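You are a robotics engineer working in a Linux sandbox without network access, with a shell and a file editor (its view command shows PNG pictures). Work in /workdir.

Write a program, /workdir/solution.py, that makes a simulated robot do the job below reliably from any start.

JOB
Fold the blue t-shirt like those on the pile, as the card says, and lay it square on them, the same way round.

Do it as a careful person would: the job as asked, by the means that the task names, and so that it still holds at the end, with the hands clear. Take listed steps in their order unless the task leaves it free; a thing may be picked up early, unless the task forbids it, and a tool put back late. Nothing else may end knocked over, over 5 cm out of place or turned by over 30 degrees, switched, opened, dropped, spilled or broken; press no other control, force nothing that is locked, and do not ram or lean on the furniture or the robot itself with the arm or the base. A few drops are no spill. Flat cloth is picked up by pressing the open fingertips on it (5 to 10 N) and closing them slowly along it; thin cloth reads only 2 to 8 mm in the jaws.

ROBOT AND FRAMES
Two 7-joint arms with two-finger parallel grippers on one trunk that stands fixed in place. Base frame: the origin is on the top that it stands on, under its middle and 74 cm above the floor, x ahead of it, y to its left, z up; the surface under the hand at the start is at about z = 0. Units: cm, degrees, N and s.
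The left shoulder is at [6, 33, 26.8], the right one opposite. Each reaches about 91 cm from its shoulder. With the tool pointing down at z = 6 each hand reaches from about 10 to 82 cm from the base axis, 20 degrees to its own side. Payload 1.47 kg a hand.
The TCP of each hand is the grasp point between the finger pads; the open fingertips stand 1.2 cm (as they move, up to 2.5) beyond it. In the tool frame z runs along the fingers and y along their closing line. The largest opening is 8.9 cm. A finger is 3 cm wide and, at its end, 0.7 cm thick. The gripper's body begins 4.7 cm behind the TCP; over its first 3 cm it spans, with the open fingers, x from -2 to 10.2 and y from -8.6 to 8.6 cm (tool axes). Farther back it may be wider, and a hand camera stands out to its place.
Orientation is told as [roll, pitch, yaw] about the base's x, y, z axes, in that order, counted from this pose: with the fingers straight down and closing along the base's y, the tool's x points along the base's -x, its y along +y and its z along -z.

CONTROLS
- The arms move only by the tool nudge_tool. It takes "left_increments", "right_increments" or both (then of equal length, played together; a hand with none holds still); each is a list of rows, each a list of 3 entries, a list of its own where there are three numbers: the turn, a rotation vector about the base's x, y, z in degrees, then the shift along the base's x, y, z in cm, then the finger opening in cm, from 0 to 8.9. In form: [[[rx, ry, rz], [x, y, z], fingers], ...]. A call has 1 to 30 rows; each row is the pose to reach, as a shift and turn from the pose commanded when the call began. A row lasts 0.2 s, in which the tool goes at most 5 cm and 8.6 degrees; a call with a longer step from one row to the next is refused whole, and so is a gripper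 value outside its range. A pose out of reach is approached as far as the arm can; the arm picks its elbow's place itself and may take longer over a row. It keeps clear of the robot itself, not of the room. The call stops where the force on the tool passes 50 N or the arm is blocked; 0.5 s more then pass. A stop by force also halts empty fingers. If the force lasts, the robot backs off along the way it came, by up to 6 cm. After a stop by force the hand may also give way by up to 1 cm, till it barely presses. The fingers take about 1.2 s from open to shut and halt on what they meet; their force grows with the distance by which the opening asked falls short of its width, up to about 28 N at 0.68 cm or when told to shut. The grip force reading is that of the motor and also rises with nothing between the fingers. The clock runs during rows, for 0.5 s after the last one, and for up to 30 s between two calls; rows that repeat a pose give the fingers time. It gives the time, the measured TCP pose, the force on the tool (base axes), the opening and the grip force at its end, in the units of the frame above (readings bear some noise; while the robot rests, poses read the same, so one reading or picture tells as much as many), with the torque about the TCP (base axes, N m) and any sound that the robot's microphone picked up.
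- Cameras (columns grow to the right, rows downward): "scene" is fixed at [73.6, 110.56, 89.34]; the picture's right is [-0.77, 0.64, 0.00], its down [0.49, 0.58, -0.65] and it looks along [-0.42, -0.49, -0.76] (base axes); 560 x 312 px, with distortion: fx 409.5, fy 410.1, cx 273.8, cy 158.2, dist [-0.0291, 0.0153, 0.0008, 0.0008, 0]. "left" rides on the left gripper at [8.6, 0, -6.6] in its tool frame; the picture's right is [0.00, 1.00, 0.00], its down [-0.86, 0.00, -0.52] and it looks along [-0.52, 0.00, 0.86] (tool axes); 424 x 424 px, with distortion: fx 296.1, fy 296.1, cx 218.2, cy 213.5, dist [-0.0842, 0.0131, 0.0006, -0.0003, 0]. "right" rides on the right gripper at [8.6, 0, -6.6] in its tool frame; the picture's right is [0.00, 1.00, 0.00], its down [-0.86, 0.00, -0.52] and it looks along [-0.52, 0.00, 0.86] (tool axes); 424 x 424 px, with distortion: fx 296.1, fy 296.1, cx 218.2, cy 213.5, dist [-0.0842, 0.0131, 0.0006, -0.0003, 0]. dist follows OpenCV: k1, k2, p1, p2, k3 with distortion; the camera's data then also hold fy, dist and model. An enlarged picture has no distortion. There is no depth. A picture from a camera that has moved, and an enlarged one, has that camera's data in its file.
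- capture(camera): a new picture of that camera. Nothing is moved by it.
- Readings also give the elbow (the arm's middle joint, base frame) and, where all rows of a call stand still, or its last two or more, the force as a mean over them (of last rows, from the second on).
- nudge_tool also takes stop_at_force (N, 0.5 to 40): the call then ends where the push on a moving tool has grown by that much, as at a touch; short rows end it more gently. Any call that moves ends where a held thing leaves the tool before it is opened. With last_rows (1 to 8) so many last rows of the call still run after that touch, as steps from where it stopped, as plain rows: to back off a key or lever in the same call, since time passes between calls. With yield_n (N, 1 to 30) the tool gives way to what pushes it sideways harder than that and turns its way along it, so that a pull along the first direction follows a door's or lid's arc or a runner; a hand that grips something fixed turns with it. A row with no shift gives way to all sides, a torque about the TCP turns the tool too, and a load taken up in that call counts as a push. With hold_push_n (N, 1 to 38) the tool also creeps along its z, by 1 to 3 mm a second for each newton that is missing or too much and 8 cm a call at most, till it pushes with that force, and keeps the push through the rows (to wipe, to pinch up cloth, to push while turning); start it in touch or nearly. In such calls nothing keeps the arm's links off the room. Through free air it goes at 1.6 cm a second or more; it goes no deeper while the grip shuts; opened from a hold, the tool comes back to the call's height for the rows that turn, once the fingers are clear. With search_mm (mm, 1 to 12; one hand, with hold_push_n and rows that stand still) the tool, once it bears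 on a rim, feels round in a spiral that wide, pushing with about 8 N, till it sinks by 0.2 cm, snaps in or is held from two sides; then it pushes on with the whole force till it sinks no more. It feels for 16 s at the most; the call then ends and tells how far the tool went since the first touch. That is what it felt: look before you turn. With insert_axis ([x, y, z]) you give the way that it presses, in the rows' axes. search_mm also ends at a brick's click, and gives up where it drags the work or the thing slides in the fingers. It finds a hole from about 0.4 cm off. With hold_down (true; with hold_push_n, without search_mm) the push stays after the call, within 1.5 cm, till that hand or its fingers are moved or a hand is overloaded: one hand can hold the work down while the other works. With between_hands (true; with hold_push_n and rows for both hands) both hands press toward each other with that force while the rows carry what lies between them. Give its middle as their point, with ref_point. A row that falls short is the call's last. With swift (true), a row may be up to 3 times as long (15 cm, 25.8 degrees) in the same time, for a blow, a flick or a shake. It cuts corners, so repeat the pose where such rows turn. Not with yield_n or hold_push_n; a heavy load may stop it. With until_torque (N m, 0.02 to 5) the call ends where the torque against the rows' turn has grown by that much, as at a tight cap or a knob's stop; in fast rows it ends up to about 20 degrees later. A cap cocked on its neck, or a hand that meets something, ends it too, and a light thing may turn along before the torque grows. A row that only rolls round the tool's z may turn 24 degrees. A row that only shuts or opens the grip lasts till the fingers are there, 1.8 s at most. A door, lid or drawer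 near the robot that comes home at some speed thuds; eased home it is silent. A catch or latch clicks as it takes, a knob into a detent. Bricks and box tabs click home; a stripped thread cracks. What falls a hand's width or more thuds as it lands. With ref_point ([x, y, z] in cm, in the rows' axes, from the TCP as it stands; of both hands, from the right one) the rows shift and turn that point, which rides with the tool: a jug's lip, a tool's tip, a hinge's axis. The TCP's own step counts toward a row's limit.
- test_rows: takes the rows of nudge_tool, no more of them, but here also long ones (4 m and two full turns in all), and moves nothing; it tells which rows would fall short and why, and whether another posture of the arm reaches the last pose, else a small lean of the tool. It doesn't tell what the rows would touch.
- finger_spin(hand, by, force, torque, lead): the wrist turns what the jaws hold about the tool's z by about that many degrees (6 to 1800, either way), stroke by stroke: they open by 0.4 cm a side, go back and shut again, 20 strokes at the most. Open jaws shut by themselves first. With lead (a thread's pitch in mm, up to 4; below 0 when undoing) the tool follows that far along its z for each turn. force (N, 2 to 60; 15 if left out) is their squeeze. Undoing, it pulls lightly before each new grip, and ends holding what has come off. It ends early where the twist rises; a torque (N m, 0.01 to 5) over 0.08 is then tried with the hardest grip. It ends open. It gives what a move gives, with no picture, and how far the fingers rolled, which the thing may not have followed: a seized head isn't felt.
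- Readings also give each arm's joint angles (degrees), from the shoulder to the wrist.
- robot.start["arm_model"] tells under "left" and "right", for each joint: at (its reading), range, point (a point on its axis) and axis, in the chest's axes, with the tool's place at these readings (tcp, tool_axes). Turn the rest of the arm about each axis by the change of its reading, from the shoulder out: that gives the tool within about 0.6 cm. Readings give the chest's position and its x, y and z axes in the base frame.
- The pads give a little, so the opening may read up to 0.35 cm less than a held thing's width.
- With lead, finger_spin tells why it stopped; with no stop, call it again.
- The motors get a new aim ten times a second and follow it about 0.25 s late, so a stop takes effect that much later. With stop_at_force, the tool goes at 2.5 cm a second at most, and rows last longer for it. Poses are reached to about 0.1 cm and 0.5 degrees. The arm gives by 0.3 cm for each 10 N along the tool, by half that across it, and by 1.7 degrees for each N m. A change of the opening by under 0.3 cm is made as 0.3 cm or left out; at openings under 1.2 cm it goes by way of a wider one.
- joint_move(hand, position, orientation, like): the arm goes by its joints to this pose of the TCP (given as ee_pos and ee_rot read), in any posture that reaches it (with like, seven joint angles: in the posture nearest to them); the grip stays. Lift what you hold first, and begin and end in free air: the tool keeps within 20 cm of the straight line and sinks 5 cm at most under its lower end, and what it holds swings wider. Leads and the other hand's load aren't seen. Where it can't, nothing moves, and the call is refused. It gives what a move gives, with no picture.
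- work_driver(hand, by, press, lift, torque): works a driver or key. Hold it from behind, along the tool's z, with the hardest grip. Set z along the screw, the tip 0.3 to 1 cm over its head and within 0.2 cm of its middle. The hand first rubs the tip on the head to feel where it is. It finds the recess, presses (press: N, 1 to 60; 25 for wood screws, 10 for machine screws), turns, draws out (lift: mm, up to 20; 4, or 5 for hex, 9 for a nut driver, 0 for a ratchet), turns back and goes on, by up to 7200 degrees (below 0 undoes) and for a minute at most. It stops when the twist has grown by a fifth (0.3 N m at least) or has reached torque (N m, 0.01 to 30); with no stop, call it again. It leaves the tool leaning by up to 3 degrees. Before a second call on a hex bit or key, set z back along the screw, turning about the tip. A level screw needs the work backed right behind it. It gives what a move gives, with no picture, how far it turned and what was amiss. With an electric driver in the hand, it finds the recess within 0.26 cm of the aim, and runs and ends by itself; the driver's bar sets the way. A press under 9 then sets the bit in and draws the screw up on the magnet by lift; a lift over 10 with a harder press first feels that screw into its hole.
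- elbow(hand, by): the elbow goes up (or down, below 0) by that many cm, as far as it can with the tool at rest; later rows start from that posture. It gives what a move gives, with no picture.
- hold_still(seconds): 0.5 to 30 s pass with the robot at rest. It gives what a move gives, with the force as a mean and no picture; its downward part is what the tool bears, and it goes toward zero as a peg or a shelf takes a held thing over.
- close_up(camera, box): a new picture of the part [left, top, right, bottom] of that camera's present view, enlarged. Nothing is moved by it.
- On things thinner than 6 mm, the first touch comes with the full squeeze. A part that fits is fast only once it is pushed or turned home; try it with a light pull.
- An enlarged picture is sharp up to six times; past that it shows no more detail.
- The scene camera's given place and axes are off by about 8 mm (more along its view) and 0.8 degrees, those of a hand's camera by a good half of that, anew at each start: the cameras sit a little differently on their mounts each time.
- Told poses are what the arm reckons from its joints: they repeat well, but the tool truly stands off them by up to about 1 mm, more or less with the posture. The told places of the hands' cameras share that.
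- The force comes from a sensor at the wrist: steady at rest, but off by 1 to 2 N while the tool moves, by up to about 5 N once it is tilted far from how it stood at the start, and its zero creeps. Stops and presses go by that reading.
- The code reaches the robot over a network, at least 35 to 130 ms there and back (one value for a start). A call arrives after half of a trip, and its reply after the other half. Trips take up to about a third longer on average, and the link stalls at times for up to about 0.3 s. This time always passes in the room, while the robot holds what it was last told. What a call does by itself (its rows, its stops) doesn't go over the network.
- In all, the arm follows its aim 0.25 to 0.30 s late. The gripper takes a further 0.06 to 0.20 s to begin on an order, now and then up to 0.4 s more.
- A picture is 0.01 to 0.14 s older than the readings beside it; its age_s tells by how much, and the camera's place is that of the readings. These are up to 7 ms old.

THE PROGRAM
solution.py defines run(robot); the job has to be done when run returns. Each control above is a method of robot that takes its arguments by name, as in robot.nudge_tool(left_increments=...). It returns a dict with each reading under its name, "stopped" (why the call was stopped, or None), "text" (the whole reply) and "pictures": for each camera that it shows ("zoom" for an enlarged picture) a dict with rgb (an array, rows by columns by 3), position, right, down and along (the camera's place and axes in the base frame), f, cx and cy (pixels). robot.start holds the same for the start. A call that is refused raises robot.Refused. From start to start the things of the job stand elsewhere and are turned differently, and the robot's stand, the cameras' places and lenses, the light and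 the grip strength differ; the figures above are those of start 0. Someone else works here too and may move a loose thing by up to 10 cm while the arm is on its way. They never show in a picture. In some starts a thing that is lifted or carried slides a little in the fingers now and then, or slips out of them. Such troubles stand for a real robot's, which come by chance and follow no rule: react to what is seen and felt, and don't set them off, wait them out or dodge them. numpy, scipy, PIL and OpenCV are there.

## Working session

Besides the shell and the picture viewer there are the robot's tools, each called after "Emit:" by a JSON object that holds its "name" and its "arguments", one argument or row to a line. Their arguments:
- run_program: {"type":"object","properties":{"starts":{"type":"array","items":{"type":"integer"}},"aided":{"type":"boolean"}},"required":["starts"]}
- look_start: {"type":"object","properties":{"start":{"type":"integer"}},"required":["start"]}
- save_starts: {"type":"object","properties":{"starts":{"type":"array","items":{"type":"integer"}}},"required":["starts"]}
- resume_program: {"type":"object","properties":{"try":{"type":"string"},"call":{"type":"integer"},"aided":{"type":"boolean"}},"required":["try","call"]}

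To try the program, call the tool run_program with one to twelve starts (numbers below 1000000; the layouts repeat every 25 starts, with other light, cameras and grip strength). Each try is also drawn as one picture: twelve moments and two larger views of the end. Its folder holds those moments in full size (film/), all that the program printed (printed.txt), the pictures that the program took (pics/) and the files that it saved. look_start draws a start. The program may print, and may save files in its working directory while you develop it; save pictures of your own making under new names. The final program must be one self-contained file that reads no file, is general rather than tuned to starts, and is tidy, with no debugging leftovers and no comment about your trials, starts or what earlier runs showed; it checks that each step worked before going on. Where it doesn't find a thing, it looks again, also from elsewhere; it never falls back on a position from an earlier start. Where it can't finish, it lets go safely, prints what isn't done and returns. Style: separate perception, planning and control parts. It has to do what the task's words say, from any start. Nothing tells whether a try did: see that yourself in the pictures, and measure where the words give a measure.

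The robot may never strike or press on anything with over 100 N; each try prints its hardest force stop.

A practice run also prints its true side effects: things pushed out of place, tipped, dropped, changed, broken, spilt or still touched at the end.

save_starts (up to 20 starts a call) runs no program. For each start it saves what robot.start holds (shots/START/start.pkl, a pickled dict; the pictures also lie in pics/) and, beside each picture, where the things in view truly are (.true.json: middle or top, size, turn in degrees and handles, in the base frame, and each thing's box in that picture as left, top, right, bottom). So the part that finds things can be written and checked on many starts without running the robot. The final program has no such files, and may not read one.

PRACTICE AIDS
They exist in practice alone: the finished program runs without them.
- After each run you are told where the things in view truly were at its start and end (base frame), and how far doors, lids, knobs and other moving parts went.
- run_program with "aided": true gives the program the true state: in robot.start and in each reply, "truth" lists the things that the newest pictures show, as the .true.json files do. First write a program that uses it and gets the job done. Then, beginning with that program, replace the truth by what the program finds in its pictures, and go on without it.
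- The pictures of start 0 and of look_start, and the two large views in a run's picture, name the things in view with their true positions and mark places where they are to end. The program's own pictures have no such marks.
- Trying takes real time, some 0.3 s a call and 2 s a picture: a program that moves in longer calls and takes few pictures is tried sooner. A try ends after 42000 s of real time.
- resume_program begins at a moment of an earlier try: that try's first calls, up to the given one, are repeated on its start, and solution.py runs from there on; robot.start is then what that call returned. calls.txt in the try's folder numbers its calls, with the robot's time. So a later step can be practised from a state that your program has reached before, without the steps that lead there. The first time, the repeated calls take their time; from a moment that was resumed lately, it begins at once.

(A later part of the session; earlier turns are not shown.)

```bash
cd /workdir; ls; wc -l src/*.py; ls runs | tail -15
```

```text
dev
keep
pics
runs
shots
solution.py
src
src_v10
src_v2
src_v3
src_v4
src_v5
src_v6
src_v7
src_v8
src_v9
start0
v
  263 src/a_base.py
  271 src/b_sight.py
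  342 src/c_plan.py
  176 src/d_control.py
  535 src/e_job.py
 1587 total
038_start4
038_start5
039_start23
040_start302
040_start304
040_start307
040_start309
040_start312
040_start314
040_start315
040_start317
040_start320
040_start322
040_start323
040_start324
```

```bash
cd /workdir; cat src/a_base.py src/b_sight.py
```

```text
from contextlib import suppress

import cv2
import numpy as np
from scipy import ndimage, optimize
from scipy.spatial.transform import Rotation

HANDS = ("left", "right")
UP = np.array([0.0, 0.0, 1.0])
PILE_TOP = 3.9
PILE_HALF = np.array([18.3, 14.3])
PRINT_ON_PILE = np.array([2.1, -0.3])

# The open shirt: x across it from its middle line, y from the collar to the hem.
SHOULDER = np.array([13.7, 3.1])
SLEEVE_TIP = np.array([36.7, 15.0])
HEM_CORNER = np.array([23.7, 67.5])
SHOULDER_LINE = np.array([[0, 1.8], [4.0, 1.4], [7.7, 0.0], [10.0, 1.8], SHOULDER, [22.0, 5.9], SLEEVE_TIP])
PRINT_DEPTH = 19.0
SHOULDER_GRIP = np.array([15.0, 5.6])
FOLD_HALF = 14.2
FOLD_GRIP = 15.2
CORNER_OVERREACH = 6.5
STRIP_WIDTH = 27.3
FOLD_LENGTH = 35.2
FOLD_LOSS = 7.5
FOLDED_SIZE = np.array([36.0, 29.0])

WIDE = 8.9
ATTEMPTS = 12
TIME_LIMIT = 2000.0
BED_LENGTH = 84.0
LOADING_GAP = 35.5
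MAST_ROOM = 13.5
ARM_REACH = 80.0
TAIL_DRAG = np.array([3.0, -30.0])
DRAPE_INSET = 34.0


class Trouble(Exception):
    """A step did not work."""


class TimeUp(Exception):
    """The job has taken too long to try again."""


def unit(v):
    v = np.asarray(v, float)
    return v / (np.linalg.norm(v) + 1e-9)


def distance(a, b):
    return float(np.linalg.norm(np.asarray(a) - b))


def excess(amount):
    return max(0.0, float(amount))


def heading(degrees):
    return np.array([np.cos(np.radians(degrees)), np.sin(np.radians(degrees))])


def bearing(v):
    return float(np.degrees(np.arctan2(v[1], v[0])))


def wrap(degrees, period=360.0):
    return (degrees + period / 2) % period - period / 2


def at(xy, z):
    return np.array([xy[0], xy[1], z], float)


def spin(degrees):
    return Rotation.from_euler("z", degrees, degrees=True)


class Placement:
    """A place and a turn in the table's plane."""

    def __init__(self, origin, angle):
        self.origin = np.asarray(origin, float)
        self.angle = float(angle)
        self.axes = np.array([heading(angle), heading(angle + 90)])

    def outer(self, points):
        return np.asarray(points, float) @ self.axes + self.origin

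    def inner(self, points):
        return (np.asarray(points, float) - self.origin) @ self.axes.T

    def turned(self, degrees):
        return Placement(self.origin, self.angle + degrees)

    def toward(self, goal, share):
        return Placement(self.origin + share * (goal.origin - self.origin),
                         self.angle + share * wrap(goal.angle - self.angle))


# ---------------------------------------------------------------- perception

def balanced(rgb):
    """The picture without its colour cast, so that the pale table top comes out grey."""
    light = rgb.sum(-1)
    pale = np.median(rgb[light >= np.percentile(light, 70)], axis=0) + 1
    return np.ascontiguousarray(rgb * pale.mean() / pale)


class Picture:
    """A camera picture with its geometry, turned into the working frame.

    The bias is how far the camera sees things shifted, toward the picture's top and left."""

    def __init__(self, data, to_frame, bias=(0.0, 0.0)):
        self.rgb = balanced(np.asarray(data["rgb"], np.float32))
        self.position = to_frame.apply(np.array(data["position"], float))
        self.axes = to_frame.apply(np.array([data["right"], data["down"], data["along"]], float))
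        self.position -= spin(bearing(self.axes[0]) + 90).apply(at(bias, 0))
        self.focal = np.array([data["f"], data.get("fy", data["f"])], float)
        self.centre = np.array([data["cx"], data["cy"]], float)
        self.dist = np.array(data.get("dist", np.zeros(5)), float)

    def project(self, points):
        seen = (np.asarray(points, float) - self.position) @ self.axes.T
        depth = np.maximum(seen[..., 2], 1e-3)
        x, y = seen[..., 0] / depth, seen[..., 1] / depth
        r2 = np.minimum(x * x + y * y, 2.0)
        k1, k2, p1, p2, k3 = self.dist
        gain = 1 + r2 * (k1 + r2 * (k2 + r2 * k3))
        bent = np.stack([x * gain + 2 * p1 * x * y + p2 * (r2 + 2 * x * x),
                         y * gain + p1 * (r2 + 2 * y * y) + 2 * p2 * x * y], -1)
        return np.where((r2 < 2.0)[..., None], bent * self.focal + self.centre, -1e4)

    def colours(self, points):
        """Colours at a grid of points; black where the picture does not show them."""
        pixels = self.project(points).astype(np.float32)
        return cv2.remap(self.rgb, pixels[..., 0], pixels[..., 1], cv2.INTER_LINEAR)


def lattice(x_range, y_range, step):
    xs, ys = np.arange(*x_range, step), np.arange(*y_range, step)
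    return np.stack(np.meshgrid(xs, ys, indexing="ij"), -1)


def raised(xy, z):
    return np.concatenate([xy, np.broadcast_to(z, xy.shape[:-1])[..., None]], -1)


def blueness(rgb):
    return (rgb[..., 2] - rgb[..., 0]) / (rgb[..., 2] + rgb[..., 0] + 12.0)


def is_blue(rgb):
    return blueness(rgb) > 0.215


def is_yellow(rgb):
    return (blueness(rgb) < -0.25) & (rgb[..., 1] > 0.65 * rgb[..., 0])


def is_printed(rgb, cloth):
    """Where the colours are paler than those of the plain cloth."""
    plain = np.median(rgb[cloth], axis=0)
    return (blueness(rgb) < 0.68 * blueness(plain)) & (rgb[..., 0] > 1.15 * plain[0])


def robust_line(t, values, tolerance=0.4, steepest=0.3):
    """Slope, offset and inlier count of the line that most of the samples lie on."""
    t, values = np.asarray(t, float), np.asarray(values, float)
    if len(t) < 8:
        return 0.0, 0.0, 0
    picks = np.linspace(0, len(t) - 1, min(len(t), 16)).astype(int)
    best = np.zeros(len(t), bool)
    for i in picks:
        for j in picks[picks > i]:
            slope = (values[j] - values[i]) / (t[j] - t[i] + 1e-9)
            near = abs(values - values[i] - slope * (t - t[i])) < tolerance
            if abs(slope) < steepest and near.sum() > best.sum():
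                best = near
    if best.sum() < 4:
        return 0.0, 0.0, 0
    slope, offset = np.polyfit(t[best], values[best], 1)
    return slope, offset, int(best.sum())


def find_prints(rgb, xy, step):
    """Chest prints in a top view: origin on the yellow sign, x toward the lettering under it."""
    blue = is_blue(rgb)
    labels, count = ndimage.label(ndimage.binary_closing(is_yellow(rgb), iterations=2))
    prints = []
    for index in range(1, count + 1):
        sign = labels == index
        if not 12 < sign.sum() * step ** 2 < 45:
            continue
        middle = xy[sign].mean(0)
        radii = np.linalg.norm(xy - middle, axis=-1)
        ring = (radii > 5) & (radii < 10)
        if blue[ring].mean() < 0.6:
            continue
        letters = xy[is_printed(rgb, ring & blue) & (radii < 10.5) & ~ndimage.binary_dilation(sign, iterations=3)]
        lines = [(abs(Placement(middle, angle).inner(letters) - [4.7, 0]) < [2.0, 9.0]).all(1)
                 for angle in range(0, 360, 5)]
        letters = letters[max(lines, key=np.sum)]
        if len(letters) * step ** 2 < 8:
            continue
        normal = np.linalg.eigh(np.cov(letters.T))[1][:, 0]
        prints.append(Placement(middle, bearing(normal * np.sign(normal @ (letters.mean(0) - middle)))))
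    return prints


def side_of(picture, frame, outward, span, reach, height):
    """Turn and distance of a straight side of something blue, going outward from the frame's origin."""
    side = frame.turned(outward)
    grid = lattice(reach, span, 0.15)
    rgb = picture.colours(raised(side.outer(grid), height))
    bare = ~is_blue(rgb)
    first = bare.argmax(0)
    good = bare.any(0) & (first > 0)
    slope, offset, count = robust_line(grid[0, good, 1], grid[first[good], 0, 0], 0.3)
    return -np.degrees(np.arctan(slope)), offset, count / grid.shape[1]


def find_pile(picture, near=None):
    """The top shirt of the pile: origin in its middle, x from the collar to the fold."""
    xy = lattice((-20, 110), (-70, 110), 0.3) if near is None else near + lattice((-30, 30), (-50, 50), 0.3)
    for mark in sorted(find_prints(picture.colours(raised(xy, PILE_TOP)), xy, 0.3), key=lambda m: -m.origin[1]):
        rough = Placement(mark.outer(-PRINT_ON_PILE), mark.angle)
        sides = [side_of(picture, rough, 90, (-14, 10), (10, 19), PILE_TOP),
                 side_of(picture, rough, -90, (-10, 14), (10, 19), PILE_TOP),
                 side_of(picture, rough, 0, (-11, 11), (13, 22), PILE_TOP)]
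        turns = [turn for turn, _, share in sides if share > 0.5]
        if len(turns) >= 2:
            mark = Placement(mark.origin, mark.angle + np.mean(turns))
            return Placement(mark.outer(-PRINT_ON_PILE), mark.angle)
    return None


def find_edge(picture, frame, reach, span):
    """Where the pale table top ends in the frame's x direction: origin on that edge, x pointing off the table."""
    grid = lattice(reach, span, 0.25)
    rgb = picture.colours(raised(frame.outer(grid), 0.0))
    shown = ndimage.binary_erosion(rgb.sum(-1) > 0, iterations=9, border_value=1)
    rgb = cv2.GaussianBlur(rgb, (0, 0), 1.0)
    light = rgb.sum(-1)
    usable = shown[4:-4] & (blueness(rgb[:-8]) < 0.14) & (blueness(rgb[8:]) < 0.28)
    drop = np.where(usable, (light[:-8] - light[8:]) / (light[:-8] + light[8:] + 1), 0) > 0.18
    steep = np.where(drop & (np.cumsum(np.cumsum(drop, 0) > 0, 0) < 10), light[3:-5] - light[5:-3], 0)
    good = steep.max(0) > 0
    slope, offset, count = robust_line(grid[0, good, 1], grid[steep.argmax(0)[good] + 4, 0, 0])
    if count < 50:
        return None
    return Placement(frame.outer([offset, 0]), frame.angle - np.degrees(np.arctan(slope)))


def free_run(picture, frame, reach):
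    """How far the bare table top is seen to go on in the frame's x direction."""
    grid = lattice(reach, (-10, 10), 0.5)
    light = np.median(picture.colours(raised(frame.outer(grid), 0.0)).sum(-1), axis=1)
    beyond = np.append(light[:-1] < 0.78 * light[:4].mean(), True)
    return grid[beyond.argmax(), 0, 0]


def disc(radius):
    return cv2.getStructuringElement(cv2.MORPH_ELLIPSE, (2 * radius + 1, 2 * radius + 1))


class TopView:
    """What a picture shows of a stretch of the table, as seen from straight above."""

    STEP = 0.25

    def __init__(self, picture, edge, stretch, height):
        self.xy = lattice((edge - 52, edge + 2), stretch, self.STEP)
        self.rgb = picture.colours(raised(self.xy, height))

    def cloth(self):
        """The largest blue thing."""
        blue = is_blue(self.rgb)
        if blue.any():
            blue = ndimage.binary_opening(blue & (self.rgb[..., 2] > 0.4 * np.median(self.rgb[blue, 2])), disc(1))
        labels, count = ndimage.label(ndimage.binary_closing(blue | is_yellow(self.rgb), disc(2)))
        sizes = np.bincount(labels.ravel())[1:]
        if count == 0 or sizes.max() * self.STEP ** 2 < 100:
            raise Trouble("the shirt is not in view")
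        return Outline(self, ndimage.binary_fill_holes(labels == 1 + sizes.argmax()))


class Outline:
    """The shape of the shirt on the table."""

    def __init__(self, view, mask):
        self.view, self.mask = view, mask
        self.points = view.xy[mask]
        self.rim = view.xy[mask & ~ndimage.binary_erosion(mask)]
        self.depths = view.STEP * (ndimage.distance_transform_edt(mask) - ndimage.distance_transform_edt(~mask))

    def shows_print(self):
        """Whether any of the chest print shows; a folded sleeve may cover most of it."""
        return (is_printed(self.view.rgb, self.mask) & (self.depths > 3)).sum() * self.view.STEP ** 2 > 2.5

    def chest_print(self):
        for mark in find_prints(self.view.rgb, self.view.xy, self.view.STEP):
            if self.depth([mark.origin])[0] > 5:
                return mark
        raise Trouble("the folded shirt does not show its front")

    def depth(self, points):
        """How far points lie inside the outline; below zero outside."""
        index = (np.asarray(points, float) - self.view.xy[0, 0]) / self.view.STEP
        return ndimage.map_coordinates(self.depths, np.moveaxis(index, -1, 0), order=1, mode="nearest")

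    def inward(self, xy):
        """The way from that spot into the cloth."""
        nearest = np.argsort(np.linalg.norm(self.points - xy, axis=1))[:1200]
        return unit(self.points[nearest].mean(0) - xy)

    def corners(self, radius=4.5):
        """Points of the outline that stick out."""
        contours = cv2.findContours(self.mask.astype(np.uint8), cv2.RETR_EXTERNAL, cv2.CHAIN_APPROX_NONE)[0]
        columns, rows = max(contours, key=len)[:, 0].T
        window = disc(int(radius / self.view.STEP)).astype(np.float32)
        fills = cv2.filter2D(self.mask.astype(np.float32), -1, window / window.sum(),
                             borderType=cv2.BORDER_CONSTANT)[rows, columns]
        found = []
        for index in np.argsort(fills):
            point = self.view.xy[rows[index], columns[index]]
            if found and fills[index] > 0.42:
                break
            if all(np.linalg.norm(point - other.origin) > radius for other in found):
                behind = self.points[np.linalg.norm(self.points - point, axis=1) < radius].mean(0)
                found.append(Corner(point, bearing(point - behind), 360 * fills[index]))
        return found

    def reach(self, frame, outward, span):
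        """For lines side by side, how far the shirt reaches from the frame's origin in that direction."""
        grid = lattice((-10, 80), span, 0.25)
        inside = self.depth(frame.turned(outward).outer(grid)) > 0
        return grid[0, :, 1], np.where(inside, grid[..., 0], grid[0, 0, 0]).max(0)

    def extent(self, frame, outward, line):
        return float(np.median(self.reach(frame, outward, (line - 1, line + 1))[1]))

    def side(self, frame, outward, span):
        """The straight side in that direction: origin on it, x pointing away from the shirt."""
        slope, offset, count = robust_line(*self.reach(frame, outward, span), tolerance=0.8)
        if count == 0:
            raise Trouble("the shirt has no straight side there")
        looking = frame.turned(outward)
        return Placement(looking.outer([offset, 0]), looking.angle - np.degrees(np.arctan(slope)))


class Corner(Placement):
    """A corner of the shirt's outline, with x pointing outward; its width is an angle."""

    def __init__(self, origin, angle, width):
        super().__init__(origin, angle)
        self.width = width


def along(line, spacing=1.0):
    lengths = np.concatenate([[0], np.cumsum(np.linalg.norm(np.diff(line, axis=0), axis=1))])
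    steps = np.arange(0, lengths[-1], spacing)
    return np.stack([np.interp(steps, lengths, line[:, 0]), np.interp(steps, lengths, line[:, 1])], -1)


def find_hem(outline, beyond):
    """The two corners of a straight side as long as the hem that lies along the table, past that x."""
    corners = [corner for corner in outline.corners() if corner.origin[0] > beyond]
    pairs = [(a, b) for a in corners for b in corners
             if 38.5 < distance(a.origin, b.origin) < 52 and abs(bearing(b.origin - a.origin) - 90) < 25
             and abs(outline.depth(along(np.array([a.origin, b.origin])))).max() < 3.5]
    return min(pairs, key=lambda pair: pair[0].width + pair[1].width, default=None)


def find_sleeve(outline, tip, side):
    """Place of the shirt if that corner is a sleeve's tip, with the shoulder and the collar lying flat behind it.

    The side is 1 for a sleeve that points to the left along the table, and -1 for one that points to the right."""
    line = SHOULDER_LINE[1:] * [side, 1]
    seam = (SLEEVE_TIP - SHOULDER) * [side, 1]
    ring = tip + np.linalg.norm(seam) * heading(-side * np.arange(75.0, 135.0, 0.5)).T
    turn = Placement([0, 0], bearing(tip - ring[(outline.depth(ring) > 0).argmax()]) - bearing(seam))
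    shirt = Placement(tip - turn.outer(line[-1]), turn.angle)
    return shirt if abs(outline.depth(shirt.outer(along(line)))).max() < 2.5 else None


def find_collar(outline, guess, widths):
    """Place of the shirt by its collar and shoulders, which show that far to either side, and the worst miss."""
    marks = np.concatenate([along(SHOULDER_LINE)[:0:-1] * [-1, 1], along(SHOULDER_LINE)])
    marks = marks[(marks[:, 0] > widths[0]) & (marks[:, 0] < widths[1])]

    def best_at(angle, origins):
        misses = abs(outline.depth(origins[:, None] + Placement([0, 0], angle).outer(marks)))
        costs = np.minimum(misses, 1.5).mean(1)
        return costs.min(), Placement(origins[costs.argmin()], angle), misses[costs.argmin()].max()

    for reach, turn in ((10.0, 16.0), (1.0, 2.0)):
        origins = guess.origin + lattice((-reach, reach), (-reach, reach), reach / 16).reshape(-1, 2)
        _, guess, miss = min((best_at(guess.angle + offset, origins) for offset in np.linspace(-turn, turn, 17)),
                             key=lambda found: found[0])
    return guess, float(miss)


def find_sleeve_tip(outline, shirt, edge):
    """How far out and down the outer sleeve's tip lies. If it overhangs the edge, its width there tells how far."""
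    points = shirt.inner(outline.points)
    points = points[points[:, 1] < 24]
    reach = points[:, 0].max()
    cap = points[points[:, 0] > reach - 3.0, 1]
    overhangs = shirt.outer([reach, cap.mean()])[0] > edge + 0.5
    return reach + overhangs * np.clip(np.ptp(cap) / 2 - 3.0, 0, 3), cap.mean()


def sideways_shift(before, after, strip, stretch):
    """How far that stretch of the strip has moved across between two pictures of a fixed camera; 0 if it is hidden."""
    grid = lattice((-24, 24), stretch, 0.2)
    half = len(grid) // 2

    def sides(picture):
        bare = ~ndimage.binary_closing(is_blue(picture.colours(raised(strip.outer(grid), 0.7))), np.ones((9, 1)))
        return 0.2 * np.array([-bare[half::-1].argmax(0), bare[half:].argmax(0)])

    first, second = sides(before), sides(after)
    inner, outer = second - first
    shown = (abs(outer - inner) < 2.2) & (abs(first[1] - first[0] - 2 * FOLD_HALF) < 4)
    return float(np.median((inner + outer)[shown]) / 2) if shown.mean() > 0.2 else 0.0


class Drape:
    """What shows of the shirt after the hands have laid it down from that far apart, on the line at that x."""

    def __init__(self, outline, line, span):
        corners = outline.corners()
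        self.lowest = max(corners, key=lambda corner: corner.origin[0] - 0.1 * corner.width)
        self.dropped = min(corners, key=lambda corner: corner.origin[1] + 2 * excess(corner.origin[0] - line - 10))
        self.reach = self.lowest.origin[0] - line
        self.hem = self.left_sleeve = self.right_sleeve = None
        if self.reach > 13:
            self.right_sleeve = find_sleeve(outline, self.lowest.origin, -1)
        if self.reach > 13 and span > 52:
            self.hem = find_hem(outline, line + 10)
            self.left_sleeve = find_sleeve(outline, self.lowest.origin, 1)


class OpenShirt(Placement):
    """The shirt with its inner side folded in: origin in the middle of the collar, y toward the middle of the hem."""

    def __init__(self, outline, bed):
        self.outline = outline
        self.collar, self.miss = find_collar(outline, bed, (-11, 18))
        self.hem = outline.side(bed, 90, (-16, 4))
        outwardness = bed.inner(outline.points).sum(1)
        self.corner = outline.points[outwardness > outwardness.max() - 0.5].mean(0)
        super().__init__(self.collar.origin, bearing(self.corner - self.collar.origin) - bearing(HEM_CORNER))
        self.skew = distance(self.inner(self.corner), HEM_CORNER)

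    def lies_true(self):
        """Whether the hem's corner and all of the inner fold lie where they should."""
        inner = [self.outline.extent(self, 180, -down) for down in range(8, 62, 4)]
        return self.skew < 4 and FOLD_HALF - 2 < min(inner) and max(inner) < FOLD_HALF + 1.6


class Strip(Placement):
    """The shirt with both sides folded in: origin in the middle of the collar, y toward the middle of the hem."""

    def __init__(self, outline, bed):
        self.outline = outline
        self.collar, self.miss = find_collar(outline, bed, (-10, 9))
        down = bed.inner(outline.points)[:, 1]
        self.hem = outline.points[abs(down - down.max() + 8) < 3].mean(0)
        super().__init__(self.collar.origin, bearing(self.hem - self.collar.origin) - 90)

    def sides(self, downs):
        """How far the inner and the outer side lie from the middle line, that far down from the collar."""
        return np.array([[self.outline.extent(self, 180, -down), self.outline.extent(self, 0, down)] for down in downs])


class Parcel(Placement):
    """The folded shirt: origin in its middle, x from the collar to the fold."""

    def __init__(self, outline):
        mark = outline.chest_print()

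        def box(frame):
            return np.percentile(frame.inner(outline.rim), [0.5, 99.5], axis=0)

        def misfit(frame):
            return np.percentile(abs(frame.inner(outline.rim)[:, None] - box(frame)).min((1, 2)), 65)

        frame = min((mark.turned(turn) for turn in np.arange(-10, 10, 0.5)), key=misfit)
        low, high = box(frame)
        super().__init__(frame.outer((low + high) / 2), frame.angle)
        self.size = high - low
        self.outline = outline
        self.mark = Placement(self.inner(mark.origin), mark.angle - self.angle)

    def shows_collar(self):
        """Whether both points of the collar lie as far from the chest print as on a flat shirt."""
        chest = Placement(self.outer(self.mark.origin), self.angle + self.mark.angle)
        return min(self.outline.reach(chest, 180, span)[1].max() for span in ((-9, -5), (5, 9))) > PRINT_DEPTH - 2.5

    def bulge(self):
        """By how much any part sticks out beyond the general line of its side, or the hem from under the shoulders."""
        reaches = [self.outline.reach(self, outward, (-half, half))[1]
                   for outward, half in ((0, 12), (90, 14), (-90, 14))]
        bulges = [np.percentile(reach, 96) - np.median(reach) for reach in reaches]
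        for side in (1, -1):
            shoulder, *hem = [self.outline.extent(self, 90 * side, side * (self.size[0] / 2 - down))
                              for down in (4.6, 10, 12)]
            bulges.append(max(hem) - shoulder)
        return max(bulges)

    def placed_on(self, pile, stack):
        """Where it lies in the outline of the stack, which it makes up together with that of the pile."""
        mark = stack.chest_print()
        turn = Placement([0, 0], mark.angle - self.mark.angle)
        guess = np.array([*(mark.origin - turn.outer(self.mark.origin)), turn.angle])

        def misses(change):
            pose = guess + change
            own = self.outline.depth(self.outer(Placement(pose[:2], pose[2]).inner(stack.rim)))
            return np.append(np.maximum(own, pile.depth(stack.rim)), change * [2.0, 2.0, 0.5])

        pose = guess + optimize.least_squares(misses, np.zeros(3), loss="soft_l1").x
        return Placement(pose[:2], pose[2])

    def edge_miss(self, place, pile):
        """How far its edges lie from those of the pile at the most, if it lies in that place."""
        signs = np.array([[1, 1], [1, -1], [-1, -1], [-1, 1]])
        return max(abs(pile.inner(place.outer(signs * shares * self.size / 2)) - signs * PILE_HALF)[:, axis].max()
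                   for axis, shares in enumerate(([1, 0.7], [0.7, 1])))
```

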